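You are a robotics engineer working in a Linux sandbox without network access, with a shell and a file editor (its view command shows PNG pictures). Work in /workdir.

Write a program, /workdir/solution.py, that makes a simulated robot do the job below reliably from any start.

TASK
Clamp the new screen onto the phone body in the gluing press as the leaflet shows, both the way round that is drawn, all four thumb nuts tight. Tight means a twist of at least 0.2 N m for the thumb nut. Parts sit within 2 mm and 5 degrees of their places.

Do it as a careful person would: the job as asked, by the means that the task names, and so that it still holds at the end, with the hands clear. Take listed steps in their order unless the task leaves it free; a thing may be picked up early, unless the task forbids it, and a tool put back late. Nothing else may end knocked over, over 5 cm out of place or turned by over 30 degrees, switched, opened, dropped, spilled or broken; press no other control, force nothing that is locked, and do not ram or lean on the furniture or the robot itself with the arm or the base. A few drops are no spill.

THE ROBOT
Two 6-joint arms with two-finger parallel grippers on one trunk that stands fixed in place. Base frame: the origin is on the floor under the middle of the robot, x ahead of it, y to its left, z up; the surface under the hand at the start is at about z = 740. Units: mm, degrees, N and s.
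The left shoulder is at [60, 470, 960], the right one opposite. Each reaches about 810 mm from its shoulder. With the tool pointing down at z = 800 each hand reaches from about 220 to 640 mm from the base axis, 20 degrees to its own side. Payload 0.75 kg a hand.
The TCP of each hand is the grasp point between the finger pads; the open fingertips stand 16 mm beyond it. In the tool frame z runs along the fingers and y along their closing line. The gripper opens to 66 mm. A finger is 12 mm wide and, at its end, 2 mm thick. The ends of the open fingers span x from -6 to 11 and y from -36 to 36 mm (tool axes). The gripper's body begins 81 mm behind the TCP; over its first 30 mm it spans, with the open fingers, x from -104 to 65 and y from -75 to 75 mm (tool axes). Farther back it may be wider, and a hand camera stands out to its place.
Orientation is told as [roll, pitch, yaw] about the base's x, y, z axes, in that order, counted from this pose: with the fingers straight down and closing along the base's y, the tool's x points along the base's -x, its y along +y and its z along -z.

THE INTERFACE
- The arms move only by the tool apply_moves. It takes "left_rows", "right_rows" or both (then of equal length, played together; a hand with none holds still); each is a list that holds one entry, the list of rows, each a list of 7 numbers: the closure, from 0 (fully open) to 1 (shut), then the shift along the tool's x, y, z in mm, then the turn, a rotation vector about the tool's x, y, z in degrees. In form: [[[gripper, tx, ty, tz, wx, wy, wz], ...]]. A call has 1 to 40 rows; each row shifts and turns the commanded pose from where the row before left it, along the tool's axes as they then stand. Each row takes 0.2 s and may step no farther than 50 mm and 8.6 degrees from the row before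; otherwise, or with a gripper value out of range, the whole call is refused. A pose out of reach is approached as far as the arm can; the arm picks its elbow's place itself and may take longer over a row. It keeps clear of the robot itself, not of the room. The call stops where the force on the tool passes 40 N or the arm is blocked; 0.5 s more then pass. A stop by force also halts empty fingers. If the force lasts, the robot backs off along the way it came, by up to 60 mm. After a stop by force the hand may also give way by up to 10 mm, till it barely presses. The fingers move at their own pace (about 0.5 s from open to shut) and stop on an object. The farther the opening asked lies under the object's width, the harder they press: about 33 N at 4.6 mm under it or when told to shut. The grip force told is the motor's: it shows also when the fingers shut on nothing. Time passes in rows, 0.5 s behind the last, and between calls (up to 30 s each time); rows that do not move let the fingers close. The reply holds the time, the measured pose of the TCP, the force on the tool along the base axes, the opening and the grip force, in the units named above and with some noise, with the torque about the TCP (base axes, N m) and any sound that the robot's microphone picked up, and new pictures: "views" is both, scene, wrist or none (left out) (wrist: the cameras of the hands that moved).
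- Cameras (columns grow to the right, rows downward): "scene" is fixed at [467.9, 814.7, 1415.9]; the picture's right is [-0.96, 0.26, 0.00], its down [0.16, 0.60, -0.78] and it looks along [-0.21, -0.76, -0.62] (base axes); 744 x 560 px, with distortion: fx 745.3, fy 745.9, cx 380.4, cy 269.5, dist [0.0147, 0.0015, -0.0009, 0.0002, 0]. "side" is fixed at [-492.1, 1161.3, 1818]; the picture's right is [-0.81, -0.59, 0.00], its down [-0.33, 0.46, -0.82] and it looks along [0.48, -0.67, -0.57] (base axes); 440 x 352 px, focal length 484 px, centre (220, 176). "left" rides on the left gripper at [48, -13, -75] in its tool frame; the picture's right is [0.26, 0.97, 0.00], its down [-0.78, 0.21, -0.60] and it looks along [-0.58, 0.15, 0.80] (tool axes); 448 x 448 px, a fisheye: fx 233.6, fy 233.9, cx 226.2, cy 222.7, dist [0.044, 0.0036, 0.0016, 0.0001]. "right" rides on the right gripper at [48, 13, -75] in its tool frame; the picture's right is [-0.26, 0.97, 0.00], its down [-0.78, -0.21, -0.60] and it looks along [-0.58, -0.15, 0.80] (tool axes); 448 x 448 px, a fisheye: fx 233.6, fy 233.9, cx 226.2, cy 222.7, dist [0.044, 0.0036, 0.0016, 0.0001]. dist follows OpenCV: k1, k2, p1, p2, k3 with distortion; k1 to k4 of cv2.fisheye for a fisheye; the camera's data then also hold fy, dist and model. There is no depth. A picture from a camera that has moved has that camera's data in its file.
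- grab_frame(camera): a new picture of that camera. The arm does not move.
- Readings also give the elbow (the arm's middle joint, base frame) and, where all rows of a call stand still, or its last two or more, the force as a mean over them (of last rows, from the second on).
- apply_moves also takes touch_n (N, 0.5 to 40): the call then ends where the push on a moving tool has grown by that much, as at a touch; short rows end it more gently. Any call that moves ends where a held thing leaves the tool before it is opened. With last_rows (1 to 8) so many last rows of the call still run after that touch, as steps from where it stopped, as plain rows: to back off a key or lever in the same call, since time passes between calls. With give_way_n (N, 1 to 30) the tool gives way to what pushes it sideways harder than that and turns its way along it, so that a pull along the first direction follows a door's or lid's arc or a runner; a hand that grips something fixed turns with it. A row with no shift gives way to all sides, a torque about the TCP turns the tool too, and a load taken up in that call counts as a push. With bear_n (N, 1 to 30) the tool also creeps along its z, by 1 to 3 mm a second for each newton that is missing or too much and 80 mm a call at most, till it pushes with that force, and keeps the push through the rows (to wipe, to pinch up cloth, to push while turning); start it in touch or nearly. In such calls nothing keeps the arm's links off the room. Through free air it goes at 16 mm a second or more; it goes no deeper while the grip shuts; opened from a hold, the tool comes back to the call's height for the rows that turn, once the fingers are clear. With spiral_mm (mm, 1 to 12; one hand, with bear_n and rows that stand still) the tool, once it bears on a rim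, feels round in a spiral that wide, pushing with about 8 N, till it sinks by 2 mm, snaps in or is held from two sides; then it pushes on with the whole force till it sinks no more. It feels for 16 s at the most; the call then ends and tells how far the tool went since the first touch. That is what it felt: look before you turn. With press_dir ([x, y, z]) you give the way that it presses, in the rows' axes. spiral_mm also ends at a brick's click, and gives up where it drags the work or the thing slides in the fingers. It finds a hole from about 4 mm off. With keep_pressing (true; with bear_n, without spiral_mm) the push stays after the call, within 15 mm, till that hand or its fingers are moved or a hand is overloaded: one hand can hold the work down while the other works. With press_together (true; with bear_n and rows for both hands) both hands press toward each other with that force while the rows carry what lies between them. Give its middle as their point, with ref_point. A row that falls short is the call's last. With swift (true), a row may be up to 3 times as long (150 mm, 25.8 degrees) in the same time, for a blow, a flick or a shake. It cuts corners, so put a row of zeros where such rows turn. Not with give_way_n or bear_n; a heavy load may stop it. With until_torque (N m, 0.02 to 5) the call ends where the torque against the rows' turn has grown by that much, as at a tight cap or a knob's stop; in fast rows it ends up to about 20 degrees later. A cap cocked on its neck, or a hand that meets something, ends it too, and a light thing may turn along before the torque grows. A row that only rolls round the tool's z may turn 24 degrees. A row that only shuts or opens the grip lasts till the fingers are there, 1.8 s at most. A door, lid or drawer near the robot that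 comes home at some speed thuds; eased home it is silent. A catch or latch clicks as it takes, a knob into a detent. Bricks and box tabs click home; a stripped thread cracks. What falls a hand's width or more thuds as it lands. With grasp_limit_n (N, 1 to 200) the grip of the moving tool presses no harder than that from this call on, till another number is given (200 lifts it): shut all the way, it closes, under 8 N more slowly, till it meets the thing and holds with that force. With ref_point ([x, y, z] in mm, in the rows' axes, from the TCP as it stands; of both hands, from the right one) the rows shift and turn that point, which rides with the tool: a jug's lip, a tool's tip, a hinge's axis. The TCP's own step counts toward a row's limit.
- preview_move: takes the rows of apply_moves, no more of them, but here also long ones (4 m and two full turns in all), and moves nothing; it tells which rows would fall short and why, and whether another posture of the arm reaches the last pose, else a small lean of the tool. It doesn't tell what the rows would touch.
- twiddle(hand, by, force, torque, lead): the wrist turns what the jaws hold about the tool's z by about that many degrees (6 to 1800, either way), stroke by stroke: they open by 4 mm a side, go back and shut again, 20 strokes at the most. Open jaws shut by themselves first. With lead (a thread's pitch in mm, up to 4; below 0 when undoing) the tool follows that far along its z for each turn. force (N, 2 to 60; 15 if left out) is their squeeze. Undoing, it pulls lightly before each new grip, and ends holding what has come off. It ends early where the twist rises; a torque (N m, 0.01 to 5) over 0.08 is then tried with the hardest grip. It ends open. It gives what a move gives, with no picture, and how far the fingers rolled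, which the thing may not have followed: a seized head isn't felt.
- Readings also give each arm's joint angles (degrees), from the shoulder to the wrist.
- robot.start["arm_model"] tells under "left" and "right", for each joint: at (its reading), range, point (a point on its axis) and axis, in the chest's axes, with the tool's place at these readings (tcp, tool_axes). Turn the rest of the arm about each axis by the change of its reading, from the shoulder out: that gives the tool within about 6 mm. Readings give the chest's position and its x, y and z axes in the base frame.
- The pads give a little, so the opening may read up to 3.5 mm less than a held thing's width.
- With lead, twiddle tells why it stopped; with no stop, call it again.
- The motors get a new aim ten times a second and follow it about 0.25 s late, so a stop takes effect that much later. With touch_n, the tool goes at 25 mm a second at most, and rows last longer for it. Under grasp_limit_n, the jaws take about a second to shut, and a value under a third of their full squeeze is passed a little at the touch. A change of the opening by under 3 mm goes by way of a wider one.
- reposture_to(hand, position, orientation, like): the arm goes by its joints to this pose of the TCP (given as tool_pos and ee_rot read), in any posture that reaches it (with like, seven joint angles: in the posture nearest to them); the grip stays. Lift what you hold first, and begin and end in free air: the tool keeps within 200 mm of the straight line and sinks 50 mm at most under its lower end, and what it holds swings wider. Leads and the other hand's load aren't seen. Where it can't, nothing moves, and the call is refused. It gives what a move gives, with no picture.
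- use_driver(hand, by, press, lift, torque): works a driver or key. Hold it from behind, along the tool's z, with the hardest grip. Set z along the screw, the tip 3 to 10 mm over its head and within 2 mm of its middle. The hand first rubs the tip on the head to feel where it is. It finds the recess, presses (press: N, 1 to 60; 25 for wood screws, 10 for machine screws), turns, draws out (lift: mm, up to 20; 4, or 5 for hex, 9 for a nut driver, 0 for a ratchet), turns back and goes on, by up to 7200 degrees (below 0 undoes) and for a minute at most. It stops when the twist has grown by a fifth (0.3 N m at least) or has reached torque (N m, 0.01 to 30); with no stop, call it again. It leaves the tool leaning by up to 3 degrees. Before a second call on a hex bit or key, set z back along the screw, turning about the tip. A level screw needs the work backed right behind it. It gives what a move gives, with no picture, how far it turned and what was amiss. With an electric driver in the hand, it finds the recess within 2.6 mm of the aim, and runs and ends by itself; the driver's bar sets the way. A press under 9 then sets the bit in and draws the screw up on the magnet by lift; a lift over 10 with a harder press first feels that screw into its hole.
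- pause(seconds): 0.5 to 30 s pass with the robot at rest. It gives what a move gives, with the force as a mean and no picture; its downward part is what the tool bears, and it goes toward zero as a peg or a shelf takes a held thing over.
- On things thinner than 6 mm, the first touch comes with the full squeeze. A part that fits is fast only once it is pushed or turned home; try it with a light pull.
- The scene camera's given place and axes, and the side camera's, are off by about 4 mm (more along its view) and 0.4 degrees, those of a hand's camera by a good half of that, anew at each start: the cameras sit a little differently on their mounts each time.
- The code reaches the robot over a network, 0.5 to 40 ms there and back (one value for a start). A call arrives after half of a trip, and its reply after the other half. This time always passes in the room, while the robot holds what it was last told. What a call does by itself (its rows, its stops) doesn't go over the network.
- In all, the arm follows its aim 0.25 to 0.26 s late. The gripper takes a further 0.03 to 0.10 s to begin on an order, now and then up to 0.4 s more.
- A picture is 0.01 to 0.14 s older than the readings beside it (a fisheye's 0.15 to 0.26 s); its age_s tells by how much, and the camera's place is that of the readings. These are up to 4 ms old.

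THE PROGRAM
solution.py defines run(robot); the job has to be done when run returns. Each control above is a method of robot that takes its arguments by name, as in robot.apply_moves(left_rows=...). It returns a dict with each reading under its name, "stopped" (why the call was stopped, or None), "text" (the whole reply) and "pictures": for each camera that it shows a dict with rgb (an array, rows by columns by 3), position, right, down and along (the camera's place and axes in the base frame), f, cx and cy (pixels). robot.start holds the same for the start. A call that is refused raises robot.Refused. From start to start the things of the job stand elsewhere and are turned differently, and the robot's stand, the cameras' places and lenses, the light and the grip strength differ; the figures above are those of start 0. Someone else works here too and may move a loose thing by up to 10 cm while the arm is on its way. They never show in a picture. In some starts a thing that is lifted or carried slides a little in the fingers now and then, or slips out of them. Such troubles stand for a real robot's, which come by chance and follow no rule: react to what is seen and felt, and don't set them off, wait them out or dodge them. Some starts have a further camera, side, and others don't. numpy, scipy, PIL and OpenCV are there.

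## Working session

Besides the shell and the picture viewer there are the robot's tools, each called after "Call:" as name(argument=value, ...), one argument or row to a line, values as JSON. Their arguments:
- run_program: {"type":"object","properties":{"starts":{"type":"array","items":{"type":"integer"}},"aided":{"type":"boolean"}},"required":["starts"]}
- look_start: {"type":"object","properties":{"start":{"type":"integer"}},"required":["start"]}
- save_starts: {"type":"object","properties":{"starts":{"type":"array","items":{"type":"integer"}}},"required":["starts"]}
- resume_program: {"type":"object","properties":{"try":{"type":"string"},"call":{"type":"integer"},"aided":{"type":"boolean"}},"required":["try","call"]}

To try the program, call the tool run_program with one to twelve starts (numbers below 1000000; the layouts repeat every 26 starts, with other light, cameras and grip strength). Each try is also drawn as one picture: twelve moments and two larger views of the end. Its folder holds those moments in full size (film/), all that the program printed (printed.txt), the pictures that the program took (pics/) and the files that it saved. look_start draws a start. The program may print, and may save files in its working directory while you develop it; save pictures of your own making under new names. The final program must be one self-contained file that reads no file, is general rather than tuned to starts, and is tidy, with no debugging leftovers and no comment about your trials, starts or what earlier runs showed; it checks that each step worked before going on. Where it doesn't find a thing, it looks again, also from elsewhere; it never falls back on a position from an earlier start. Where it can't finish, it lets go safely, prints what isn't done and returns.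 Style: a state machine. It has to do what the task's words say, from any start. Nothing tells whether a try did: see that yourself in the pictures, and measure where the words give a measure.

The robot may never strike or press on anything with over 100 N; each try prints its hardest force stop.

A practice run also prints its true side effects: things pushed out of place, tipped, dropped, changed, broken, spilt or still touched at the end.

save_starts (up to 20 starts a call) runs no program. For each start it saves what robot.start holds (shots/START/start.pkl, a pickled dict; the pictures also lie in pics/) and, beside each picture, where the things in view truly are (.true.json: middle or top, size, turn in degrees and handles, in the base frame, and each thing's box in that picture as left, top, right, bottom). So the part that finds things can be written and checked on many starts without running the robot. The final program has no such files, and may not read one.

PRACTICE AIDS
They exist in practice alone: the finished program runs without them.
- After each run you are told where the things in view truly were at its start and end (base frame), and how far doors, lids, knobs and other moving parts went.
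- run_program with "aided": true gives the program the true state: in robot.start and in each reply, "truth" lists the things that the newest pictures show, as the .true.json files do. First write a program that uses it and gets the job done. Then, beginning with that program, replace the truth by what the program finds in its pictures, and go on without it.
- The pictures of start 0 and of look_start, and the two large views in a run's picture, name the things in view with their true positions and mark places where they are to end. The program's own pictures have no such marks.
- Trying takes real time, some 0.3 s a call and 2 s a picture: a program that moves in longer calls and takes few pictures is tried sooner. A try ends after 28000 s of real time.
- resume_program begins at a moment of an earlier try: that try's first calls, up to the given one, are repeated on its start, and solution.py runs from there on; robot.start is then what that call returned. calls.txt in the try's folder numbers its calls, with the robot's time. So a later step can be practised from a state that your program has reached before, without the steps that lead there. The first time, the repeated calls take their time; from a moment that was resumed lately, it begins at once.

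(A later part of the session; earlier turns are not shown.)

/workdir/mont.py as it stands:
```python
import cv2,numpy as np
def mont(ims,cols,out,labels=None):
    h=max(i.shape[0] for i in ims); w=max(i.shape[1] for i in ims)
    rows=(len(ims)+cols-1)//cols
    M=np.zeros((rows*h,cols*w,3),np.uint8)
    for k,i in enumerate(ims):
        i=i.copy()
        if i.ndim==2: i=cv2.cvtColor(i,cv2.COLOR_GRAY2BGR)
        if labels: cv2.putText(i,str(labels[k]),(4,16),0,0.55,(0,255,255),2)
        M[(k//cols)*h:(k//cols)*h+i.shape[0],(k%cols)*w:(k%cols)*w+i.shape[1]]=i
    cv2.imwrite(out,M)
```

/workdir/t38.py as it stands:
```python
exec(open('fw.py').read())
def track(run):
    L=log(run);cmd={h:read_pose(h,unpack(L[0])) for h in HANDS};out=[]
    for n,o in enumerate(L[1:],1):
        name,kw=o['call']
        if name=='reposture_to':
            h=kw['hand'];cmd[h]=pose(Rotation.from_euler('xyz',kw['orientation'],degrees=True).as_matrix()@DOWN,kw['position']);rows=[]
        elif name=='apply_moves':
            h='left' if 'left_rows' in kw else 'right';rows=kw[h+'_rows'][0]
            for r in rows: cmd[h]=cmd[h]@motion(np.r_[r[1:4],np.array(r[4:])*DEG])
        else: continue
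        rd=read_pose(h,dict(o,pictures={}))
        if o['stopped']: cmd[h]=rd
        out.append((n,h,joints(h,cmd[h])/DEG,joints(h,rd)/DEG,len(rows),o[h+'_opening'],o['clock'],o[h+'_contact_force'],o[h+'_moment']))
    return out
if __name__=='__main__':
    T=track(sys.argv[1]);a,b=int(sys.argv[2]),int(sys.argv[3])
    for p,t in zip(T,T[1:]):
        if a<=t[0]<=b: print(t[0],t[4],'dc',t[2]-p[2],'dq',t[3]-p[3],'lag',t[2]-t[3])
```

```bash
cd /workdir && cat src/i_job.py dev.py fw.py show.py exp_nut.py
```

```text
# ---------------------------------------------------------------- the job

@dataclass
class Plan:
    """One carry: a thing, the arm and grasp for it, and a place in the press or a spot to take it anew from."""
    cost: float
    thing: Thing
    side: str
    grasp: np.ndarray
    width: float
    place: Thing = None
    spot: np.ndarray = None


class Job:
    """A state machine: each state is a method that returns the next."""
    PARK = {"left": hand_at(280, 380, 960), "right": hand_at(280, -380, 960)}
    RELAY_COST = 4.0

    def __init__(self, robot):
        self.robot = robot
        self.world = World()
        self.bench = Bench(self.world)
        self.arms = {side: Arm(robot, side, self.world) for side in HANDS}
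        self.arm = self.plan = self.hold = None
        self.parked, self.shelves = set(), []
        self.press_known, self.surveys, self.troubles, self.looks = False, 0, 0, 0

    def run(self):
        state = self.begin
        state = restore(self) or state  # DEV
        while state:
            snapshot(self, state)  # DEV
            try:
                state = state()
            except Trouble as trouble:
                note("TROUBLE", trouble, show=True)  # DEV
                self.troubles += 1
                state = self.recover if self.troubles < 6 else None

    # ------------------------------------------------------------ helpers

    def open_places(self):
        return next((left for step in STEPS for left in [[p for p in step if p not in self.bench.placed]] if left), [])

    def planner(self, but=None):
        return Planner(self.world, self.bench.heights(but))

    def travel(self, goal, look=False):
        """Go to a pose over everything that is in the way."""
        arm, points = self.arm, hand_points(max(self.arm.opening, WIDE * (1 - self.arm.closure)))
        if self.hold is not None:
            points = np.vstack([points, carry(self.hold, wireframe(self.plan.thing.kind.pieces, 10))])
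        self.parked.discard(arm.side)
        arm.move(*self.planner().route(arm.side, arm.tool, within_reach(arm.side, goal, REACH + 3), points), look=look)
        arm.get_in_step()

    def use(self, side):
        """Work with this arm from now on; the other keeps out of its way."""
        for other in HANDS:
            if other != side and other not in self.parked:
                self.arm = self.arms[other]
                self.arm.closure = 0.0
                self.travel(self.PARK[other])
                self.parked.add(other)
        self.arm = self.arms.get(side)

    def see(self):
        return self.bench.see(self.arm.view())

    def see_press(self, view):
        """Take in where the press stands, with what hides it left out."""
        bench = self.bench
        if self.press_known:
            X = self.world.expect(view, "press")[0]
            hiding = POSTS + [carry(t.pose, piece) for t in bench.placed for piece in t.kind.patch if t.kind is PLATE]
            hiding += [carry(t.pose, piece) for t in bench.placed for piece in t.kind.pieces if t.kind is not PLATE]
            if bench.follow(view.without(X, hiding), "press", PRESS):
                return True
        found = bench.find(view, PRESS)
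        if found and found[0].fit.share > 0.7 and found[0].fit.count > 110:
            bench.adopt(view, "press", found[0])
            self.press_known = True
            return True
        return False

    def clamped(self, lying):
        """A thing's pose in the tool's frame once the fingers have centred it from where it lay."""
        off = motion_of(lying @ self.plan.grasp)
        return motion(off * (1, 0, 1, 0.5, 1, 0)) @ inv(self.plan.grasp)

    def see_hold(self):
        """Take in how the thing sits in the fingers; gives the view without it."""
        view = self.see()
        kind, mount = self.plan.thing.kind, self.world.mount[self.arm.side]
        if abs(self.arm.opening - self.plan.width + 1) > 4.5:
            self.hold = None
            raise Trouble(f"the {kind.name} is not in the fingers")
        X0 = inv(mount) @ self.hold
        A = adjoint(inv(self.hold) @ pose(p=TIP))
        doubt = A @ spread(2, 0.5, 1.5, 0.5, 3, 0.7) @ A.T
        fit = view.fit(kind, X0, doubt, view.search(kind, [X0], lattice(4.5, 1.5, (-3, 0, 3))), (4, 3, 2, 2))
        trace(view, "hold", kind, fit, motion_of(inv(X0) @ fit.X))  # DEV
        if fit.share > 0.5:
            self.hold = mount @ fit.X
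        return view.without(inv(mount) @ self.hold, kind.patch if kind is PLATE else kind.pieces)

    # ------------------------------------------------------------ states

    def begin(self):
        for side, arm in self.arms.items():
            self.bench.calibrated[side] = self.world.calibrate(View(side, self.robot.start))
            arm.get_in_step()
        return self.survey

    def survey(self):
        """Look over the table with both hands' cameras, from other places each time."""
        bench = self.bench
        self.surveys += 1
        if self.surveys > 3:
            return None
        dx, dy = ((0, 0), (30, 50), (-40, -50), (40, -60), (-30, 70))[(self.surveys - 1) % 5]
        bench.loose = []
        for side, stands in (("left", ((-70, 0, 12), (-130, 190, 5), (-50, 190, 15))),
                             ("right", ((-70, -70, 15), (-140, -220, 5), (-30, -270, 20)))):
            self.use(side)
            self.arm.closure = 0.0
            for x, y, lean in stands:
                x0, y0 = bench.press[:2, 3] if self.press_known else (480, 60)
                self.travel(hand_at(x0 + x + dx, y0 + y + dy, 915, lean), look=True)
                view = self.see()
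                self.see_press(view)
                view = bench.chart(view)
                for kind in PARTS:
                    for find in bench.find(view, kind):
                        bench.enter(find.thing)
        wanted = [place.kind for step in STEPS for place in step if place not in bench.placed]
        ranked = sorted(bench.loose, key=lambda thing: -thing.merit)
        bench.loose = [thing for kind in PARTS for thing in [t for t in ranked if t.kind is kind][:wanted.count(kind)]]
        note("loose", [(t.kind.name[-5:], t.pose[:3, 3].round().tolist(), round(t.merit, 1)) for t in bench.loose])  # DEV
        return self.choose if self.press_known else self.survey

    def spots(self, kind):
        """Where a thing may be set down to be taken anew: on the plate or where it lay, or on a free stand."""
        if not kind.small:
            return [T @ A for shelf, T in self.shelves if shelf is PAD for A in PAD.alike()]
        beds = [t.pose @ pose(p=(0, 0, 8)) for t in self.bench.loose if t.kind is PLATE]
        beds += [T for shelf, T in self.shelves if shelf is PLATE]
        turns = np.arange(12 if kind.period else 1) * 30 * DEG
        spots = [T @ pose(rz(a), (x, 0, 0)) for T in beds[:1] for x in (-72, 72) for a in turns]
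        return [T for T in spots if all(apart(T, t.pose) > 45 for t in self.bench.loose if t.kind.small)]

    def best_plan(self, first=None):
        """Share out the step's things among its places; gives the carry of first, or else the cheapest."""
        places, planner = self.open_places(), self.planner()
        kind = places[0].kind
        poses, widths = grasps(kind)
        things = [thing for thing in self.bench.loose if thing.kind is kind]
        takes = [self.planner(but=thing).takes(kind, thing.pose) for thing in things]
        puts = [2 * planner.puts(kind, self.bench.press @ place.pose) for place in places]
        spots = [(T, planner.puts(kind, T) + self.RELAY_COST, planner.takes(kind, T)) for T in self.spots(kind)]

        def carry_of(i, j):
            ways = [(takes[i] + puts[j], places[j], None)]
            ways += [(takes[i] + down + (up + puts[j]).min(), None, T) for T, down, up in spots]
            costs, place, spot = min(ways, key=lambda way: way[0].min())
            arm, k = np.unravel_index(costs.argmin(), costs.shape)
            return Plan(min(costs.min(), NEVER), things[i], HANDS[arm], poses[k], widths[k], place, spot)

        table = [[carry_of(i, j) for j in range(len(places))] for i in range(len(things))]
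        costs = [[plan.cost - 2 * NEVER * (plan.thing is first) for plan in row] for row in table]
        plan = min((table[i][j] for i, j in zip(*linear_sum_assignment(costs))), key=lambda p: (p.thing is not first, p.cost))
        note("plan", kind.name, plan.thing.pose[:3, 3], plan.side, "cost %.1f lean %.0f width %.0f" % (plan.cost, lean_of(plan.grasp) / DEG, plan.width), "place" if plan.place else "spot", (plan.place.pose if plan.place else plan.spot)[:2, 3])  # DEV
        return plan

    def choose(self):
        places = self.open_places()
        if not places:
            return self.finish
        if not any(thing.kind is places[0].kind for thing in self.bench.loose):
            return self.survey
        self.plan, self.looks = self.best_plan(), 0
        return self.approach if self.plan.cost < NEVER else self.survey

    def approach(self):
        """Look at the thing from just above, and plan anew with what is seen."""
        plan, bench = self.plan, self.bench
        thing = plan.thing
        self.use(plan.side)
        self.arm.closure = 0.0
        self.travel(shifted(thing.pose @ plan.grasp, 50 * UP), look=True)
        view = self.see()
        find = bench.locate(view, thing)
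        if not find:
            bench.loose.remove(thing)
            return self.choose
        bench.adopt(view, "thing", find)
        note("   found off by", self.world.pose["thing"][:3, 3] - thing.pose[:3, 3], "lean %.0f" % (lean_of(self.world.pose["thing"]) / DEG))  # DEV
        if not thing.kind.period:
            yaw = yaw_of(thing.pose) - yaw_of(self.world.pose["thing"])
            self.world.respin("thing", yaw)
        thing.pose = self.world.pose["thing"]
        self.plan = self.best_plan(thing)
        self.looks += 1
        if self.plan.cost >= NEVER:
            raise Trouble(f"the {thing.kind.name} is out of reach")
        return self.grasp if self.plan.side == plan.side else self.approach

    def grasp(self):
        """Come down round the thing, close on it and lift it."""
        plan, arm, world = self.plan, self.arm, self.world
        thing, kind = plan.thing, plan.thing.kind
        goal = lambda: world.pose["thing"] @ plan.grasp
        arm.closure = 1 - gape(plan.width) / WIDE
        above = shifted(goal(), (kind.band[1] - kind.band[0] + 12) * UP)
        if np.linalg.norm(turn_vector(above[:3, :3].T @ arm.tool[:3, :3])) > 20 * DEG:
            self.travel(above, look=True)
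        else:
            arm.move(above, look=True)
        if not self.bench.follow(self.see(), "thing", kind):
            raise Trouble(f"the {kind.name} is not where it was")
        thing.pose = world.pose["thing"]
        arm.move(shifted(goal(), 7 * UP), speed=60)
        arm.aim(goal(), TIP, across=1.2, lean=2.0, yaw=2.0)
        arm.lower(goal(), TIP, push=3)
        lying = inv(arm.tool) @ thing.pose
        arm.jaws(0)
        note("   gripped", arm.opening, motion_of(plan.grasp @ lying) / [1, 1, 1, DEG, DEG, DEG])  # DEV
        self.hold = self.clamped(lying)
        self.bench.loose.remove(thing)
        arm.move(within_reach(arm.side, shifted(arm.tool, 28 * UP), REACH + 3), speed=80, look=True)
        self.see_hold()
        if not kind.small:
            self.shelves.append((kind, thing.pose))
        return self.insert if plan.place else self.lay_down

    def lay_down(self):
        """Set the thing on its spot, to be taken anew."""
        plan, arm = self.plan, self.arm
        kind = plan.thing.kind
        goal, _ = self.planner().best_hold(arm.side, kind, plan.spot, self.hold, plan.width)
        foot = self.hold[:3, 3]
        self.travel(shifted(goal, 22 * UP))
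        arm.move(shifted(goal, 7 * UP), speed=60)
        arm.aim(goal, foot, across=2.5, lean=2.5, yaw=4)
        arm.lower(shifted(goal, -8 * UP), foot, push=3)
        note("   laid at", arm.miss(goal, foot))  # DEV
        self.bench.loose.append(Thing(kind, arm.tool @ self.hold))
        self.let_go()
        self.plan = self.best_plan(self.bench.loose[-1])
        return self.approach if self.plan.cost < NEVER else self.choose

    def let_go(self, look=False):
        arm = self.arm
        arm.jaws(gape(self.plan.width))
        self.hold = None
        arm.move(within_reach(arm.side, shifted(arm.tool, 35 * UP), REACH + 3), speed=80, look=look)

    def insert(self):
        """Bring the thing over its place, aim it by eye, and lower it."""
        plan, arm, bench = self.plan, self.arm, self.bench
        kind, place = plan.thing.kind, plan.place
        tool, cost = self.planner().best_hold(arm.side, kind, bench.press @ place.pose, self.hold, plan.width)
        seat = inv(bench.press) @ tool @ self.hold
        goal = lambda z: shifted(bench.press @ seat @ inv(self.hold), (z - seat[2, 3]) * UP)
        self.travel(goal(kind.gate + 25), look=True)
        if not self.see_press(self.see_hold()):
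            raise Trouble("the press is not to be seen")
        for attempt in range(8):
            arm.move(within_reach(arm.side, goal(kind.gate + 8), REACH + 3), speed=60, look=True)
            self.see_press(self.see_hold())
            foot = self.hold[:3, 3]
            lowest = seat[2, 3] + max(0, 1 - carry(inv(self.hold), TIP)[2])
            through = max(kind.gate - kind.entry, lowest + 1)
            arm.aim(goal(through), foot, across=0.7, lean=2.0 if kind.small else 1.0, yaw=2.0 if kind.small else 0.4)
            down = arm.lower(goal(through), foot, push=9 if kind.small else 5)
            if down and (through < kind.gate - 2 or np.hypot(*arm.miss(goal(through), foot)[:2]) < 1.2):
                break
            note("   not through", down, arm.miss(goal(kind.gate), foot))  # DEV
            arm.move(within_reach(arm.side, goal(kind.gate + 16), REACH + 3), speed=60)
        else:
            raise Trouble(f"the {kind.name} does not go into its place")
        if kind is NUT:
            return self.screw
        if through - lowest > 6:
            arm.move(goal(lowest + 2), speed=30, free=False)
        arm.lower(goal(lowest - 2), foot, push=4)
        note("   seated", arm.miss(goal(seat[2, 3]), foot))  # DEV
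        self.let_go(look=True)
        return self.check

    def seating(self, place):
        """How far a part lies from its place (shift and turn), if the present picture shows it there."""
        kind, view = place.kind, self.see()
        self.see_press(view)
        press = self.world.expect(view, "press")[0]
        view, X0 = view.without(press, POSTS, 1), press @ place.pose
        fit = view.fit(kind, X0, spread(2, 2, 2, 1.5, 1.5, 3 if kind.period else 0.01),
                       view.search(kind, [X0], lattice(4.5, 1.5, (0, 3, 6))), (4, 3, 2, 2))
        trace(view, "check", kind, fit, motion_of(inv(X0) @ fit.X))  # DEV
        return motion_of(inv(X0) @ fit.X) if fit.share > 0.5 and fit.count > 20 else None

    def check(self):
        """See that the thing sits in its place."""
        plan, bench = self.plan, self.bench
        kind, place = plan.thing.kind, plan.place
        bench.placed.append(place)
        off = self.seating(place)
        self.troubles = 0
        return self.choose

    def recover(self):
        arm = self.arm
        arm.move(within_reach(arm.side, shifted(arm.tool, 30 * UP)), speed=60)
        arm.get_in_step()
        return self.survey if self.hold is None else None

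    def finish(self):
        self.use(None)


def run(robot):
    Job(robot).run()


# ======== development hooks
import pickle, time, os
np.set_printoptions(precision=2, suppress=True, linewidth=200)
_DEV = {"n": 0, "clock": 0.0, "t0": time.process_time()}


def note(*a, detail=False, show=False):
    s = "%d %.0fs " % (_DEV["n"], _DEV["clock"]) + " ".join("%.2f" % x if isinstance(x, float) else str(x) for x in a)
    with open("notes.txt", "a") as f:
        f.write(s + "\n")
    if show:
        print(s)


def keep(tag, **data):
    with open("keep.pkl", "ab") as f:
        pickle.dump((tag, _DEV["n"], data), f)


def trace(view, tag, kind, fit, extra=None):
    if tag != "find":
        note("   " + tag, kind.name, "%.2f" % fit.share, fit.count, extra / [1, 1, 1, DEG, DEG, DEG])
    keep("trace", what=tag, kind=kind.name, side=view.side, share=fit.share, count=fit.count, extra=extra, X=fit.X,
         marks=getattr(fit, "debug", (np.zeros((0, 2)), []))[:2])


import io, zlib, base64


def _named():
    named = {"kind " + k.name: k for k in PARTS + (PRESS,)}
    named.update({"place %d %d" % (i, j): p for i, step in enumerate(_ALL_STEPS) for j, p in enumerate(step)})
    named.update({"class " + c.__name__: c for c in (World, Bench, Arm, Thing, Plan)})
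    return named


def snapshot(job, state):
    note("STATE", state.__name__)
    ids = {id(v): k for k, v in _named().items()}
    ids[id(job.robot)] = "robot"

    class P(pickle.Pickler):
        def persistent_id(self, o):
            if isinstance(o, dict) and "pictures" in o and "text" in o:
                return "reply"
            return ids.get(id(o))
    f = io.BytesIO()
    P(f).dump(vars(job))
    with open("snap.pkl", "ab") as g:
        pickle.dump((_DEV["n"], state.__name__, zlib.compress(f.getvalue())), g)


def thaw(job, blob):
    named = dict(_named(), robot=job.robot, reply=job.robot.start)

    class U(pickle.Unpickler):
        def persistent_load(self, k):
            return named[k]
    vars(job).update(U(io.BytesIO(zlib.decompress(blob))).load())


def restore(job):
    if "RESUME" in globals():
        n, state, blob = RESUME
        thaw(job, base64.b64decode(blob))
        for arm in job.arms.values():
            arm.reply = dict(arm.reply, pictures={})
        return getattr(job, state)


class Logged:
    def __init__(self, robot):
        self._r = robot
        self.start = robot.start
        self.Refused = robot.Refused
        self._log("start", {}, robot.start)

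    def _log(self, name, kw, o):
        d = {k: v for k, v in o.items() if k != "pictures"}
        d["pictures"] = {k: dict({a: b for a, b in p.items() if a != "rgb"}, png=cv2.imencode(".png", p["rgb"])[1]) for k, p in o["pictures"].items()}
        d["call"] = (name, kw)
        _DEV["clock"] = o.get("clock", _DEV["clock"])
        with open("log.pkl", "ab") as f:
            pickle.dump(d, f)

    def __getattr__(self, name):
        def call(**kw):
            o = getattr(self._r, name)(**kw)
            _DEV["n"] += 1
            self._log(name, kw, o)
            return o
        return call


_run = run


def run(robot):
    try:
        _run(Logged(robot))
    finally:
        print("cpu %.0f s" % (time.process_time() - _DEV["t0"]))
import glob,pickle,sys,time,os
for _f in sorted(glob.glob('/workdir/src/[a-z]_*.py')): exec(compile(open(_f).read(),_f,'exec'))
from mont import mont
np.set_printoptions(precision=2,suppress=True,linewidth=180)
def draw(v,sc=2,crop=None,gam=.7):
    im=(255*(v.lens['rgb'][:,:,::-1]/255.)**gam).astype(np.uint8)
    im=cv2.resize(im,None,fx=sc,fy=sc,interpolation=cv2.INTER_CUBIC)
    uv,ok=v.debug[:2]
    for u,a in zip(uv,ok): cv2.circle(im,tuple(((u+.5)*sc*16-8).astype(int)),14,(0,255,0) if a else (0,0,255),-1,cv2.LINE_AA,4)
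    if crop:
        c=((uv.min(0)+uv.max(0))/2*sc).astype(int);r=int(crop*sc)
        im=cv2.copyMakeBorder(im,r,r,r,r,0)[c[1]:c[1]+2*r,c[0]:c[0]+2*r]
    return im
def rect(v,X,z,x0,x1,y0,y1,s,gam=.8):
    xs,ys=np.meshgrid(np.arange(x0,x1,1/s),np.arange(y1,y0,-1/s))
    uv=v.project(carry(X,np.stack([xs,ys,xs*0+z],-1)))
    im=View.sample(np.ascontiguousarray(v.lens['rgb'][:,:,::-1]),uv,cv2.INTER_CUBIC)
    return (255*(im/255.)**gam).astype(np.uint8)
def note(*a,**k): pass
def keep(*a,**k): pass
def stream(p):
    out=[]
    with open(p,'rb') as f:
        while True:
            try: out.append(pickle.load(f))
            except (EOFError,pickle.UnpicklingError): return out
def unpack(o):
    for p in o['pictures'].values():
        if 'rgb' not in p: p['rgb']=cv2.imdecode(p['png'],1)
    return o
def log(run): return stream(glob.glob(f'/workdir/runs/{run}')[0]+'/log.pkl')
TRACE=[]
def trace(view,tag,kind,fit,extra=None): TRACE.append((tag,kind.name,fit.share,fit.count,extra,getattr(fit,'debug',(np.zeros((0,2)),[]))[:2]))
def overlay(rgb,marks,sc=1.4):
    im=cv2.resize((255*(rgb[:,:,::-1]/255.)**.7).astype(np.uint8),None,fx=sc,fy=sc,interpolation=cv2.INTER_CUBIC)
    for uv,ok,txt in marks:
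        for u,a in zip(uv,ok): cv2.circle(im,tuple(((u+.5)*sc*16-8).astype(int)),10,(0,255,0) if a else (0,0,255),-1,cv2.LINE_AA,4)
        if len(uv): cv2.putText(im,txt,tuple(np.maximum(uv.min(0)*sc,(0,12)).astype(int)),0,.42,(255,0,255),1,cv2.LINE_AA)
    return im
NAME={'corner block':BLOCK,'silicone pad':PAD,'phone body':BODY,'new screen':SCREEN,'pressure plate':PLATE,'nylon washer':WASHER,'thumb nut':NUT,'press base':PRESS}
def mapimg(B):
    H=B.heights();im=np.dstack([B.floor*90,np.clip((H-740)*2,0,255),B.paper*90]).astype(np.uint8)
    for t in B.loose: cv2.putText(im,t.kind.name.split()[-1][:2]+'%.1f'%t.merit,cells(t.pose[:3,3]).tolist(),0,.35,(255,255,255))
    return im[100:620,30:400]
import io,zlib,base64
_ALL_STEPS=STEPS
_src=open('/workdir/dev.py').read()
exec(_src[_src.index('def _named'):_src.index('def snapshot')]+_src[_src.index('def thaw'):_src.index('def restore')])
class _R: pass
def snaps(run): return stream(glob.glob(f'/workdir/runs/{run}')[0]+'/snap.pkl')
def job_at(run,n,state=None,L=None):
    L=L or log(run);S=[s for s in snaps(run) if s[0]<=n and state in (None,s[1])][-1]
    r=_R();r.start=unpack(L[0]);J=Job(r);thaw(J,S[2]);return J
# show.py run n n n ... [-z]: pictures at these calls with the fits traced there
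exec(open('fw.py').read())
args=[a for a in sys.argv[1:] if not a.startswith('-')]
run=args[0];L=log(run);K=stream(glob.glob(f'runs/{run}')[0]+'/keep.pkl') if glob.glob(f'runs/{run}/keep.pkl') else []
ims=[]
for n in map(int,args[1:]):
    o=unpack(L[n])
    for side,p in o['pictures'].items():
        if side not in HANDS:
            ims.append(cv2.resize(p['rgb'][:,:,::-1],(627,627)));continue
        marks=[(*d['marks'],'%s %.2f %s'%(d['what'],d['share'],'%.2f'%d['extra'] if d['what']=='find' else '')) for t,k,d in K if k==n and t=='trace' and d['side']==side and '-n' not in sys.argv]
        if '-z' in sys.argv:
            im=overlay(p['rgb'],marks,3)[3*90:3*299,3*120:3*329].copy()
        else: im=overlay(p['rgb'],marks)
        cv2.putText(im,str(n),(5,20),0,.7,(0,255,255),2);ims.append(im)
c=3 if len(ims)>4 else 2 if len(ims)>1 else 1
while len(ims)%c: ims.append(ims[0]*0)
cv2.imwrite('v/s.png',np.vstack([np.hstack(ims[i:i+c]) for i in range(0,len(ims),c)]))

NUT.entry = -1.0
def screw(self):
    arm, bench, place = self.arm, self.bench, self.plan.place
    foot = self.hold[:3, 3]
    goal = shifted(arm.tool, -10 * UP)
    arm.lower(goal, foot, push=8)
    at = lambda: carry(inv(bench.press) @ arm.tool, foot) - place.pose[:3, 3] * (1, 1, 0)
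    note("nut rests at", at(), arm.reply["right_joint angles" if arm.side == "right" else "left_joint angles"], show=True)
    self.see_hold()
    snapshot(self, self.screw)
    for k in range(5):
        arm.take(self.robot.twiddle(hand=arm.side, by=720, force=20, torque=0.3, lead=1.25))
        note("twiddle", at(), arm.reply["text"][:0], arm.reply["stopped"], show=True)
        note(arm.reply["text"])
        note(self.seating(place), show=True)
    return None
Job.screw = screw
_run0 = run
def run(robot):
    global STEPS
    T = robot.start["truth"]
    T = T if isinstance(T, list) else sum(T.values(), [])
    base = [t for t in T if t["name"] == "press base"][0]
    if base["centre"][1] > 100:
        STEPS = STEPS[7:]
    _run0(robot)
```

View /workdir/start0/pics/000_scene.png

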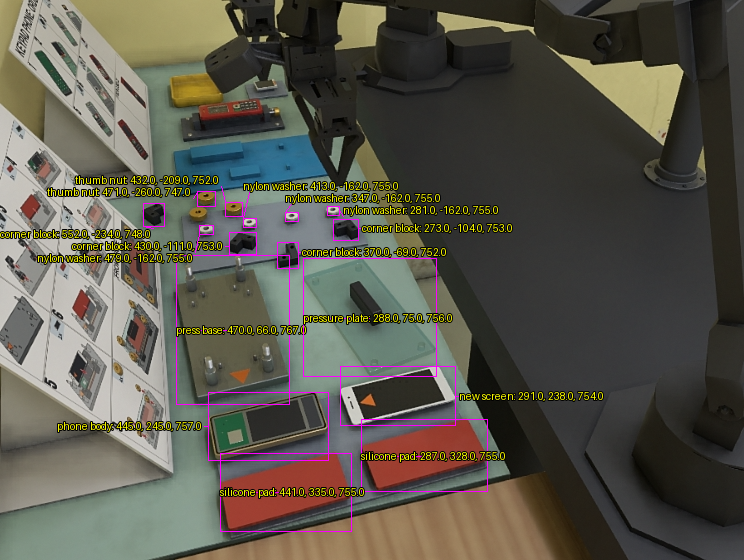

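```bash
cd /workdir && ls runs && nproc && free -g && cat exp.py && cat t40.py && grep -n "" runs/011_start3/notes.txt | tail -60
```

```text
003_start0
004_start0
004_start1
005_start0
005_start13
005_start3
005_start8
006_start0
007_start12
007_start14
007_start2
007_start22
007_start24
007_start30
007_start4
007_start9
008_start16
008_start21
009_start21
009_start24
009_start3
009_start8
010_start24
011_start16
011_start21
011_start24
011_start3
012_start21
2
               total        used        free      shared  buff/cache   available
Mem:               3           0           3           0           0           3
Swap:              0           0           0

def run(robot):
    J = Job(robot)
    arm = J.arms["right"]; arm.get_in_step()
    arm.move(hand_at(450, -60, 830)); arm.get_in_step()
    def rows(*rs, **kw):
        robot.apply_moves(right_rows=[[[0.0, *map(float, r)] for r in rs]], views="none", **kw)
        for r in rs: arm.command = arm.command @ motion(np.array(r) * [1, 1, 1, DEG, DEG, DEG])
    Z = (0, 0, 0, 0, 0, 0)
    for k in range(6): rows(Z)
    for k in range(14): rows((0, 0, 0, 0, 0, 0.15))
    for k in range(14): rows((0, 0, 0, 0, 0, -0.15))
    for k in range(14): rows((0.2, 0.3, 0, 0, 0, 0))
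    for k in range(14): rows((-0.2, -0.3, 0, 0, 0, 0))
    # with a wrist roll detour
    for k in range(12): rows((0.2, 0.3, 0, 0, 0, 3), (0, 0, 0, 0, 0, -3))
    for k in range(6): rows((0, 0, 0, 0, 0, 3), (0, 0, 0, 0, 0, -3))
    for k in range(6): rows(Z, Z, Z)
    for k in range(12):
        arm.command = arm.command @ motion(np.array((-0.2, -0.3, 0, 0, 0, 0.0))); arm.in_step = False; arm.get_in_step()
    for k in range(12):
        arm.command = arm.command @ motion(np.array((0, 0, 0, 0, 0, 0.15 * DEG))); arm.in_step = False; arm.get_in_step()
exec(open('t38.py').read().split("if __name__")[0])
T=track(sys.argv[1])
f=lambda v:' '.join('%5.2f'%x if abs(x)>.025 else '    .' for x in v)
for p,t in zip(T,T[1:]): print('%3d'%t[0],t[4],'dc',f(t[2]-p[2]),'|dq',f(t[3]-p[3]),'|lag',f(t[2]-t[3]))
331:219 415s    hold silicone pad 0.94 127 [-0.32 -0.29  0.26 -0.21 -0.36 -0.16]
332:219 415s STATE insert
333:220 420s    hold silicone pad 0.78 105 [ 0.47  0.02  0.15 -0.37  0.3  -0.01]
334:220 420s    follow press 0.99 88 [-0.03 -1.18 -1.6  -0.2  -0.04  0.02]
335:221 421s    hold silicone pad 0.66 88 [ 0.25 -0.09  0.05  0.01  0.17  0.14]
336:221 421s    follow press 0.94 124 [ 0.11  0.88  1.21  0.15 -0.09 -0.07]
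337:221 421s    aim 0 [ 1.97 -2.73  0.   -0.44 -0.37 -0.21] height 2.8
338:222 423s    aim 1 [-1.49  1.77  0.    0.45  0.47 -0.12] height 3.7
339:223 424s    aim 2 [-0.48  1.2   0.    0.22  0.12  0.15] height 2.2
340:224 424s    aim 3 [ 1.74 -1.82  0.   -0.29 -0.42 -0.05] height 0.3
341:225 425s    aim 4 [-1.58  0.82  0.    0.33  0.26 -0.16] height 1.8
342:226 426s    aim 5 [-0.24 -1.24  0.   -0.21 -0.07 -0.11] height 1.4
343:227 427s    aim 6 [-0.43 -0.67  0.   -0.34 -0.18 -0.12] height 3.2
344:227 427s    lower: left 3.2 pushed 0.0 [-1.22  0.24]
345:228 428s    lower: left -1.4 pushed 1.7 [-1.34  0.26]
346:228 428s    not through True [-1.34  0.26  0.08  0.18  0.15 -0.33]
347:230 430s    hold silicone pad 0.71 94 [-0.07  0.01 -0.03 -0.24  0.02  0.03]
348:230 430s    follow press 0.80 102 [-0.14  0.35  0.39  0.11 -0.03  0.03]
349:230 430s    aim 0 [ 1.2  -1.98  0.   -0.39 -0.58  0.19] height 5.1
350:231 431s    aim 1 [-0.05 -1.05  0.   -0.16  0.26 -0.06] height 3.1
351:232 432s    aim 2 [-1.34  1.24 -0.    0.39  0.6  -0.12] height 3.4
352:233 433s    aim 3 [ 1.07 -0.62  0.    0.02  0.11 -0.03] height 2.6
353:234 434s    aim 4 [ 0.29  0.78  0.    0.43  0.3  -0.06] height 3.5
354:235 435s    aim 5 [-0.6   1.1   0.    0.52  0.51 -0.1 ] height 3.4
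355:236 436s    aim 6 [-0.22  0.61  0.    0.26  0.26 -0.08] height 5.8
356:236 436s    lower: left 5.8 pushed 0.0 [-1.61  2.21]
357:237 437s    lower: left 5.4 pushed 4.3 [-2.69  2.02]
358:238 438s    lower: left 1.9 pushed 3.1 [-1.08 -0.03]
359:239 439s    lower: left 1.8 pushed 3.9 [-1.53  0.39]
360:240 440s    lower: left 0.7 pushed 4.2 [-1.33  0.49]
361:241 441s    lower: left -1.2 pushed 3.9 [-0.11 -1.  ]
362:241 441s    lower: left 1.8 pushed 0.0 [-0.11 -1.  ]
363:242 442s    lower: left 1.5 pushed 3.5 [-0.41 -0.81]
364:243 442s    lower: left 1.5 pushed 4.9 [-0.51 -0.67]
365:243 442s    seated [-0.51 -0.67 -0.55  0.04  0.16  0.09]
366:245 445s STATE check
367:245 445s    follow press 0.99 177 [-0.01 -0.2   0.31 -0.02 -0.08 -0.06]
368:245 445s    check silicone pad 0.84 124 [ 0.49  0.63 -0.61 -0.54  0.26 -0.17]
369:245 445s STATE choose
370:245 445s plan pressure plate [263.23  15.14 740.36] left cost 0.4 lean 7 width 15 place [0. 0.]
371:245 445s STATE approach
372:246 447s    found off by [ 0.13  2.22 -1.19] lean 0
373:246 447s plan pressure plate [263.36  17.36 739.17] left cost 0.4 lean 7 width 15 place [0. 0.]
374:246 447s STATE grasp
375:247 449s    follow pressure plate 0.87 190 [-0.25 -0.13 -0.38 -0.05  0.07  0.03]
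376:248 450s    aim 0 [ 0.39 -4.13  0.   -0.86 -0.41 -0.12] height 6.9
377:249 451s    aim 1 [-1.16  0.49  0.    0.1  -0.05  0.03] height 7.2
378:250 452s    aim 2 [-1.42 -0.2   0.   -0.05 -0.05  0.03] height 6.7
379:251 453s    aim 3 [-0.8  -0.07  0.   -0.11 -0.04 -0.17] height 7.1
380:251 453s    lower: left 7.1 pushed 0.0 [-2.05  2.98]
381:252 454s    lower: left 2.4 pushed -1.4 [-0.41 -0.12]
382:253 455s    lower: left 1.1 pushed 0.5 [-0.41  0.12]
383:254 456s    lower: left -0.7 pushed -0.4 [ 0.26 -0.41]
384:255 457s    gripped 15.50 [-0.51 -0.29  0.71 -0.22  0.41  0.31]
385:256 458s    hold pressure plate 0.88 137 [-0.65 -0.05  1.23 -0.29  0.44  0.25]
386:256 458s STATE insert
387:257 461s    hold pressure plate 0.79 123 [-0.14 -0.   -0.09  0.01  0.03 -0.02]
388:257 461s    follow press 0.36 50 [ 0.49  0.24 -0.28  0.07 -0.13  0.02]
389:257 461s TROUBLE the press is not to be seen
390:257 461s STATE recover
```

```bash
cd /workdir && cat t38.py && python t40.py 012_start21 | sed -n '4,100p' | cut -c1-140
```

```text
exec(open('fw.py').read())
def track(run):
    L=log(run);cmd={h:read_pose(h,unpack(L[0])) for h in HANDS};out=[]
    for n,o in enumerate(L[1:],1):
        name,kw=o['call']
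        if name=='reposture_to':
            h=kw['hand'];cmd[h]=pose(Rotation.from_euler('xyz',kw['orientation'],degrees=True).as_matrix()@DOWN,kw['position']);rows=[]
        elif name=='apply_moves':
            h='left' if 'left_rows' in kw else 'right';rows=kw[h+'_rows'][0]
            for r in rows: cmd[h]=cmd[h]@motion(np.r_[r[1:4],np.array(r[4:])*DEG])
        else: continue
        rd=read_pose(h,dict(o,pictures={}))
        if o['stopped']: cmd[h]=rd
        out.append((n,h,joints(h,cmd[h])/DEG,joints(h,rd)/DEG,len(rows),o[h+'_opening'],o['clock'],o[h+'_contact_force'],o[h+'_moment']))
    return out
if __name__=='__main__':
    T=track(sys.argv[1]);a,b=int(sys.argv[2]),int(sys.argv[3])
    for p,t in zip(T,T[1:]):
        if a<=t[0]<=b: print(t[0],t[4],'dc',t[2]-p[2],'dq',t[3]-p[3],'lag',t[2]-t[3])
  5 1 dc     .     .     .     .     .     . |dq     .     . -0.04     .     .     . |lag  0.19 -0.34 -0.85 -0.03  0.22  0.40
  6 1 dc     .     .     .     .     .     . |dq     .     .     .     .     .     . |lag  0.19 -0.34 -0.85 -0.03  0.22  0.40
  7 1 dc     .     .     .     .     .     . |dq     .     . -0.04     .     .     . |lag  0.19 -0.36 -0.81 -0.03  0.20  0.39
  8 1 dc     .     .     .     .     .     . |dq     .     .     .     .     .     . |lag  0.19 -0.36 -0.81 -0.03  0.20  0.39
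  9 1 dc     .     .     .     .     .  0.15 |dq     .     . -0.04     .     .     . |lag  0.18 -0.38 -0.77 -0.03  0.18  0.53
 10 1 dc     .     .     .     .     .  0.15 |dq     .     .     .  0.15     .  0.46 |lag  0.19 -0.39 -0.78 -0.17  0.20  0.22
 11 1 dc     .     .     .     .     .  0.15 |dq     .     .     .     .     .     . |lag  0.19 -0.39 -0.78 -0.17  0.20  0.37
 12 1 dc     .     .     .     .     .  0.15 |dq     .  0.03 -0.03     .     .     . |lag  0.18 -0.42 -0.74 -0.17  0.19  0.52
 13 1 dc     .     .     .     .     .  0.15 |dq     .     .  0.04 -0.14 -0.03  0.55 |lag  0.17 -0.40 -0.79 -0.03  0.22  0.12
 14 1 dc     .     .     .     .     .  0.15 |dq  0.06     .     .     .     .  0.06 |lag  0.11 -0.41 -0.78 -0.03  0.21  0.21
 15 1 dc     .     .     .     .     .  0.15 |dq     .     .     .     . -0.03     . |lag  0.11 -0.42 -0.79 -0.03  0.24  0.36
 16 1 dc     .     .     .     .     .  0.15 |dq     .  0.07 -0.14  0.08  0.13  0.30 |lag  0.09 -0.49 -0.66 -0.11  0.11  0.21
 17 1 dc     .     .     .     .     .  0.15 |dq     .  0.03 -0.03     .     .     . |lag  0.09 -0.52 -0.62 -0.11  0.10  0.36
 18 1 dc     .     .     .     .     .  0.15 |dq     .     .     .     .     .     . |lag  0.09 -0.52 -0.62 -0.11  0.10  0.51
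 19 1 dc     .     .     .     .     .  0.15 |dq     . -0.08  0.18 -0.07 -0.17  0.61 |lag  0.10 -0.43 -0.80 -0.04  0.27  0.05
 20 1 dc     .     .     .     .     .  0.15 |dq     .     .     .     .     .     . |lag  0.10 -0.43 -0.80 -0.04  0.27  0.20
 21 1 dc     .     .     .     .     .  0.15 |dq     .  0.03 -0.03     .     .     . |lag  0.09 -0.46 -0.77 -0.04  0.26  0.34
 22 1 dc     .     .     .     .     .  0.15 |dq     .     .  0.03 -0.14     .  0.65 |lag  0.08 -0.46 -0.80  0.11  0.28 -0.15
 23 1 dc     .     .     .     .     . -0.15 |dq     .  0.12 -0.22  0.15  0.24 -0.34 |lag  0.08 -0.57 -0.58 -0.05  0.04  0.04
 24 1 dc     .     .     .     .     . -0.15 |dq     .     .     .     .     .     . |lag  0.08 -0.57 -0.58 -0.05  0.04 -0.11
 25 1 dc     .     .     .     .     . -0.15 |dq     .  0.04 -0.08     .  0.04     . |lag  0.08 -0.61 -0.50 -0.05     . -0.26
 26 1 dc     .     .     .     .     . -0.15 |dq     . -0.09  0.17 -0.08 -0.15 -0.08 |lag  0.07 -0.52 -0.67  0.03  0.15 -0.34
 27 1 dc     .     .     .     .     . -0.15 |dq     .  0.03 -0.03     .     .     . |lag  0.08 -0.55 -0.64  0.03  0.14 -0.48
 28 1 dc     .     .     .     .     . -0.15 |dq     .     .     .     .     .     . |lag  0.08 -0.55 -0.64  0.03  0.14 -0.63
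 29 1 dc     .     .     .     .     . -0.15 |dq     .  0.03 -0.06  0.07  0.09 -0.90 |lag  0.06 -0.58 -0.58 -0.04  0.05  0.12
 30 1 dc     .     .     .     .     . -0.15 |dq     .     . -0.04     .     .     . |lag  0.06 -0.60 -0.54 -0.04  0.03 -0.04
 31 1 dc     .     .     .     .     . -0.15 |dq     . -0.03  0.09     . -0.05     . |lag  0.05 -0.57 -0.63 -0.04  0.08 -0.19
 32 1 dc     .     .     .     .     . -0.15 |dq     .     .     .     .     .     . |lag  0.05 -0.57 -0.63 -0.04  0.08 -0.34
 33 1 dc     .     .     .     .     . -0.15 |dq -0.03     .     .     .     . -0.23 |lag  0.08 -0.56 -0.63 -0.04  0.08 -0.26
 34 1 dc     .     .     .     .     . -0.15 |dq     .  0.07 -0.14 -0.07  0.14  0.04 |lag  0.06 -0.64 -0.49  0.03 -0.06 -0.45
 35 1 dc     .     .     .     .     . -0.15 |dq     .     .     .     .     .     . |lag  0.06 -0.64 -0.50  0.03 -0.05 -0.60
 36 1 dc     .     .     .     .     . -0.15 |dq     .     .  0.04  0.14     . -0.83 |lag  0.06 -0.62 -0.54 -0.11     .  0.08
 37 1 dc  0.04     . -0.05     .     .  0.04 |dq     .     .     .     .     .     . |lag  0.09 -0.60 -0.58 -0.11     .  0.11
 38 1 dc  0.04     . -0.05     .     .  0.04 |dq     .     .     .     .     .     . |lag  0.13 -0.58 -0.63 -0.11     .  0.15
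 39 1 dc  0.04     . -0.05     .     .  0.04 |dq     .  0.14 -0.40     .  0.27     . |lag  0.16 -0.69 -0.27 -0.11 -0.22  0.18
 40 1 dc  0.04     . -0.05     .     .  0.04 |dq  0.07     .  0.03 -0.14     .  0.20 |lag  0.12 -0.65 -0.35  0.04 -0.19     .
 41 1 dc  0.04     . -0.05     .     .  0.04 |dq  0.06  0.09 -0.16     .  0.07  0.06 |lag  0.10 -0.72 -0.23  0.04 -0.24     .
 42 1 dc  0.04     . -0.05     .     .  0.04 |dq  0.04     .  0.03     .     .  0.04 |lag  0.10 -0.68 -0.31  0.03 -0.20     .
 43 1 dc  0.04     . -0.05     .     .  0.04 |dq     .     .     .     .     .     . |lag  0.14 -0.66 -0.36  0.03 -0.16  0.03
 44 1 dc  0.04     . -0.05     .     .  0.04 |dq     .     .  0.05     . -0.03     . |lag  0.16 -0.62 -0.45  0.03 -0.11  0.05
 45 1 dc  0.04     . -0.05     .     .  0.04 |dq  0.04  0.04 -0.09     .  0.04  0.04 |lag  0.16 -0.65 -0.41  0.03 -0.13  0.05
 46 1 dc  0.04     . -0.05     .     .  0.04 |dq     .     .     .  0.07 -0.08     . |lag  0.20 -0.61 -0.48 -0.04     .  0.10
 47 1 dc  0.04     . -0.05     .     .  0.04 |dq  0.05  0.08 -0.14 -0.07  0.13  0.07 |lag  0.18 -0.67 -0.39  0.03 -0.13  0.07
 48 1 dc  0.04     . -0.05     .     .  0.04 |dq  0.03 -0.05 -0.12     .  0.03  0.03 |lag  0.19 -0.60 -0.31  0.04 -0.14  0.07
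 49 1 dc  0.04     . -0.05     .     .  0.04 |dq     .     .  0.04     .     .     . |lag  0.21 -0.55 -0.40  0.04 -0.09  0.10
 50 1 dc  0.04     . -0.05     .     .  0.04 |dq     .     .     .     .     .     . |lag  0.25 -0.53 -0.46  0.03 -0.06  0.14
 51 1 dc -0.04     .  0.05     .     . -0.04 |dq     .     .     .     .     .     . |lag  0.20 -0.57 -0.41  0.04 -0.07  0.09
 52 1 dc -0.04     .  0.05     .     . -0.04 |dq     .     .     .     .     .     . |lag  0.16 -0.59 -0.36  0.04 -0.09  0.05
 53 1 dc -0.04     .  0.05     .     . -0.04 |dq     .     .     .     .     .     . |lag  0.13 -0.62 -0.32  0.04 -0.10     .
 54 1 dc -0.04     .  0.05     .     . -0.04 |dq     .     . -0.04     .     .     . |lag  0.09 -0.67 -0.24  0.04 -0.14 -0.03
 55 1 dc -0.04     .  0.05     .     . -0.04 |dq     .     .     .     .     .     . |lag  0.05 -0.70 -0.19  0.04 -0.15 -0.06
 56 1 dc -0.04     .  0.05     .     . -0.04 |dq     .  0.04 -0.06 -0.07  0.09  0.04 |lag     . -0.76 -0.09  0.11 -0.27 -0.14
 57 1 dc -0.04     .  0.05     .     . -0.04 |dq     .     .     .     . -0.03     . |lag -0.06 -0.80 -0.05  0.11 -0.26 -0.19
 58 1 dc -0.04     .  0.05     .     . -0.04 |dq -0.03  0.06 -0.08  0.07  0.09 -0.05 |lag -0.06 -0.89  0.07  0.03 -0.37 -0.17
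 59 1 dc -0.04     .  0.05     .     . -0.04 |dq     .     .     .     .     .     . |lag -0.10 -0.92  0.11  0.03 -0.38 -0.21
 60 1 dc -0.04     .  0.05     .     . -0.04 |dq     . -0.03  0.09     . -0.05     . |lag -0.13 -0.91  0.07  0.03 -0.35 -0.24
 61 1 dc -0.04     .  0.05     .     . -0.04 |dq     .     .     .     .     .     . |lag -0.17 -0.94  0.11  0.03 -0.36 -0.28
 62 1 dc -0.04     .  0.05     .     . -0.04 |dq     . -0.05  0.13     . -0.09     . |lag -0.20 -0.91     .  0.04 -0.30 -0.31
 63 1 dc -0.04     .  0.05     .     . -0.04 |dq     .  0.07  0.19     .     . -0.10 |lag -0.23 -1.01 -0.13  0.03 -0.34 -0.24
 64 1 dc -0.04     .  0.05     .     . -0.04 |dq     .     .     .     .     .     . |lag -0.27 -1.04 -0.09  0.03 -0.34 -0.28
 65 2 dc  0.04     . -0.05     .     .  0.04 |dq -0.17 -0.08  0.47  0.21 -0.46 -0.11 |lag -0.07 -0.94 -0.60 -0.19  0.14 -0.13
 66 2 dc  0.04     . -0.05     .     .  0.04 |dq     . -0.04  0.25     . -0.21  0.32 |lag -0.05 -0.87 -0.89 -0.19  0.38 -0.41
 67 2 dc  0.04     . -0.05     .     .  0.04 |dq     .  0.03 -0.08     .  0.05     . |lag     . -0.88 -0.86 -0.19  0.35 -0.38
 68 2 dc  0.04     . -0.05     .     .  0.04 |dq     .     .     .     .     . -0.20 |lag     . -0.86 -0.90 -0.19  0.37 -0.14
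 69 2 dc  0.04     . -0.05     .     .  0.04 |dq     .     .     .     .     .  0.10 |lag  0.05 -0.84 -0.95 -0.19  0.39 -0.20
 70 2 dc  0.04     . -0.05     .     .  0.04 |dq     .     .     .     .     .     . |lag  0.09 -0.81 -0.99 -0.19  0.40 -0.17
 71 2 dc  0.04     . -0.05     .     .  0.04 |dq     . -0.05  0.09 -0.07 -0.11  0.23 |lag  0.11 -0.73 -1.13 -0.12  0.54 -0.37
 72 2 dc  0.04     . -0.05     .     .  0.04 |dq     .  0.05 -0.13     .  0.08     . |lag  0.14 -0.76 -1.04 -0.12  0.48 -0.34
 73 2 dc  0.04     . -0.05     .     .  0.04 |dq     .  0.03 -0.08     .  0.05  0.10 |lag  0.17 -0.77 -1.01 -0.12  0.45 -0.40
 74 2 dc  0.04     . -0.05     .     .  0.04 |dq  0.07     .     .     .     . -0.13 |lag  0.14 -0.74 -1.03 -0.12  0.45 -0.24
 75 2 dc  0.04     . -0.05     .     .  0.04 |dq     .     .     .     .     .  0.10 |lag  0.17 -0.72 -1.08 -0.12  0.48 -0.30
 76 2 dc  0.04     . -0.05     .     .  0.04 |dq  0.12     .     . -0.07 -0.05  0.23 |lag  0.09 -0.69 -1.12 -0.05  0.55 -0.50
 77 2 dc     .     .     .     .     .     . |dq     .     . -0.37 -0.08  0.28     . |lag  0.09 -0.70 -0.75  0.03  0.27 -0.52
 78 2 dc     .     .     .     .     .     . |dq     .     . -0.60     .  0.59     . |lag  0.10 -0.71 -0.16  0.03 -0.32 -0.51
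 79 2 dc     .     .     .     .     .     . |dq     .  0.07 -0.14 -0.07  0.14     . |lag  0.09 -0.78     .  0.09 -0.47 -0.54
 80 2 dc     .     .     .     .     .     . |dq     .  0.03 -0.03  0.14     . -0.41 |lag  0.07 -0.81     . -0.05 -0.47 -0.12
 81 2 dc     .     .     .     .     .     . |dq     . -0.07  0.15 -0.07 -0.15     . |lag  0.07 -0.74 -0.13  0.03 -0.32 -0.14
 82 2 dc     .     .     .     .     .     . |dq     .  0.07 -0.14  0.07  0.14     . |lag  0.07 -0.82     . -0.05 -0.45 -0.12
 83 3 dc     .     .     .     .     .     . |dq     .     .     .     .     .     . |lag  0.07 -0.82     . -0.05 -0.44 -0.12
 84 3 dc     .     .     .     .     .     . |dq     .     .  0.05     . -0.03     . |lag  0.06 -0.81 -0.04 -0.05 -0.41 -0.13
 85 3 dc     .     .     .     .     .     . |dq     .  0.03 -0.04     .     .     . |lag  0.06 -0.84     . -0.05 -0.41 -0.14
 86 3 dc     .     .     .     .     .     . |dq     .     .     .     .     .     . |lag  0.06 -0.84     . -0.05 -0.41 -0.14
 87 3 dc     .     .     .     .     .     . |dq -0.03     .     .     . -0.03 -0.03 |lag  0.09 -0.85     . -0.05 -0.38 -0.11
 88 3 dc     .     .     .     .     .     . |dq     .  0.06 -0.09  0.07  0.10 -0.03 |lag  0.10 -0.90  0.07 -0.12 -0.49 -0.07
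 89 0 dc -0.04     .  0.05     .     . -0.04 |dq     .     .     .     .     . -0.10 |lag  0.07 -0.93  0.11 -0.12 -0.51     .
 90 0 dc -0.04     .  0.05     .     . -0.04 |dq     .     . -0.04     .     .     . |lag  0.03 -0.97  0.20 -0.12 -0.55 -0.05
 91 0 dc -0.04     .  0.05     .     . -0.04 |dq     .     .  0.05     . -0.03     . |lag     . -0.98  0.20 -0.12 -0.54 -0.08
 92 0 dc -0.04     .  0.05     .     . -0.04 |dq     .     .  0.05     . -0.03 -0.09 |lag -0.05 -0.99  0.20 -0.12 -0.53     .
 93 0 dc -0.04     .  0.05     .     . -0.04 |dq     .     .  0.05     . -0.03     . |lag -0.08 -1.00  0.20 -0.12 -0.52 -0.05
 94 0 dc -0.04     .  0.05     .     . -0.04 |dq     .  0.08 -0.14 -0.07  0.13  0.04 |lag -0.13 -1.11  0.39 -0.05 -0.67 -0.13
 95 0 dc -0.04     .  0.05     .     . -0.04 |dq -0.04     .     .     .     . -0.14 |lag -0.13 -1.13  0.42 -0.04 -0.69     .
 96 0 dc -0.04     .  0.05     .     . -0.04 |dq     .     .     .     .     .     . |lag -0.15 -1.16  0.46 -0.04 -0.70 -0.04
 97 0 dc -0.04     .  0.05     .     . -0.04 |dq     .     .     .     .     .  0.10 |lag -0.18 -1.19  0.50 -0.04 -0.71 -0.18
 98 0 dc -0.04     .  0.05     .     . -0.04 |dq -0.07  0.03 -0.04  0.07  0.08 -0.18 |lag -0.15 -1.24  0.59 -0.12 -0.81 -0.03
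 99 0 dc -0.04     .  0.05     .     . -0.04 |dq     . -0.07  0.94     . -0.87     . |lag -0.20 -1.20 -0.31 -0.12  0.04 -0.07
100 0 dc -0.04     .  0.05     .     . -0.04 |dq     .     .  0.05     . -0.03     . |lag -0.23 -1.21 -0.31 -0.12  0.05 -0.10
101 0 dc     .     .     .     .     .  0.15 |dq     .     .     .     .     .     . |lag -0.23 -1.21 -0.31 -0.12  0.05  0.05
```

```bash
cd /workdir && python show.py 011_start3 245 257
```

```text
(no output)
```

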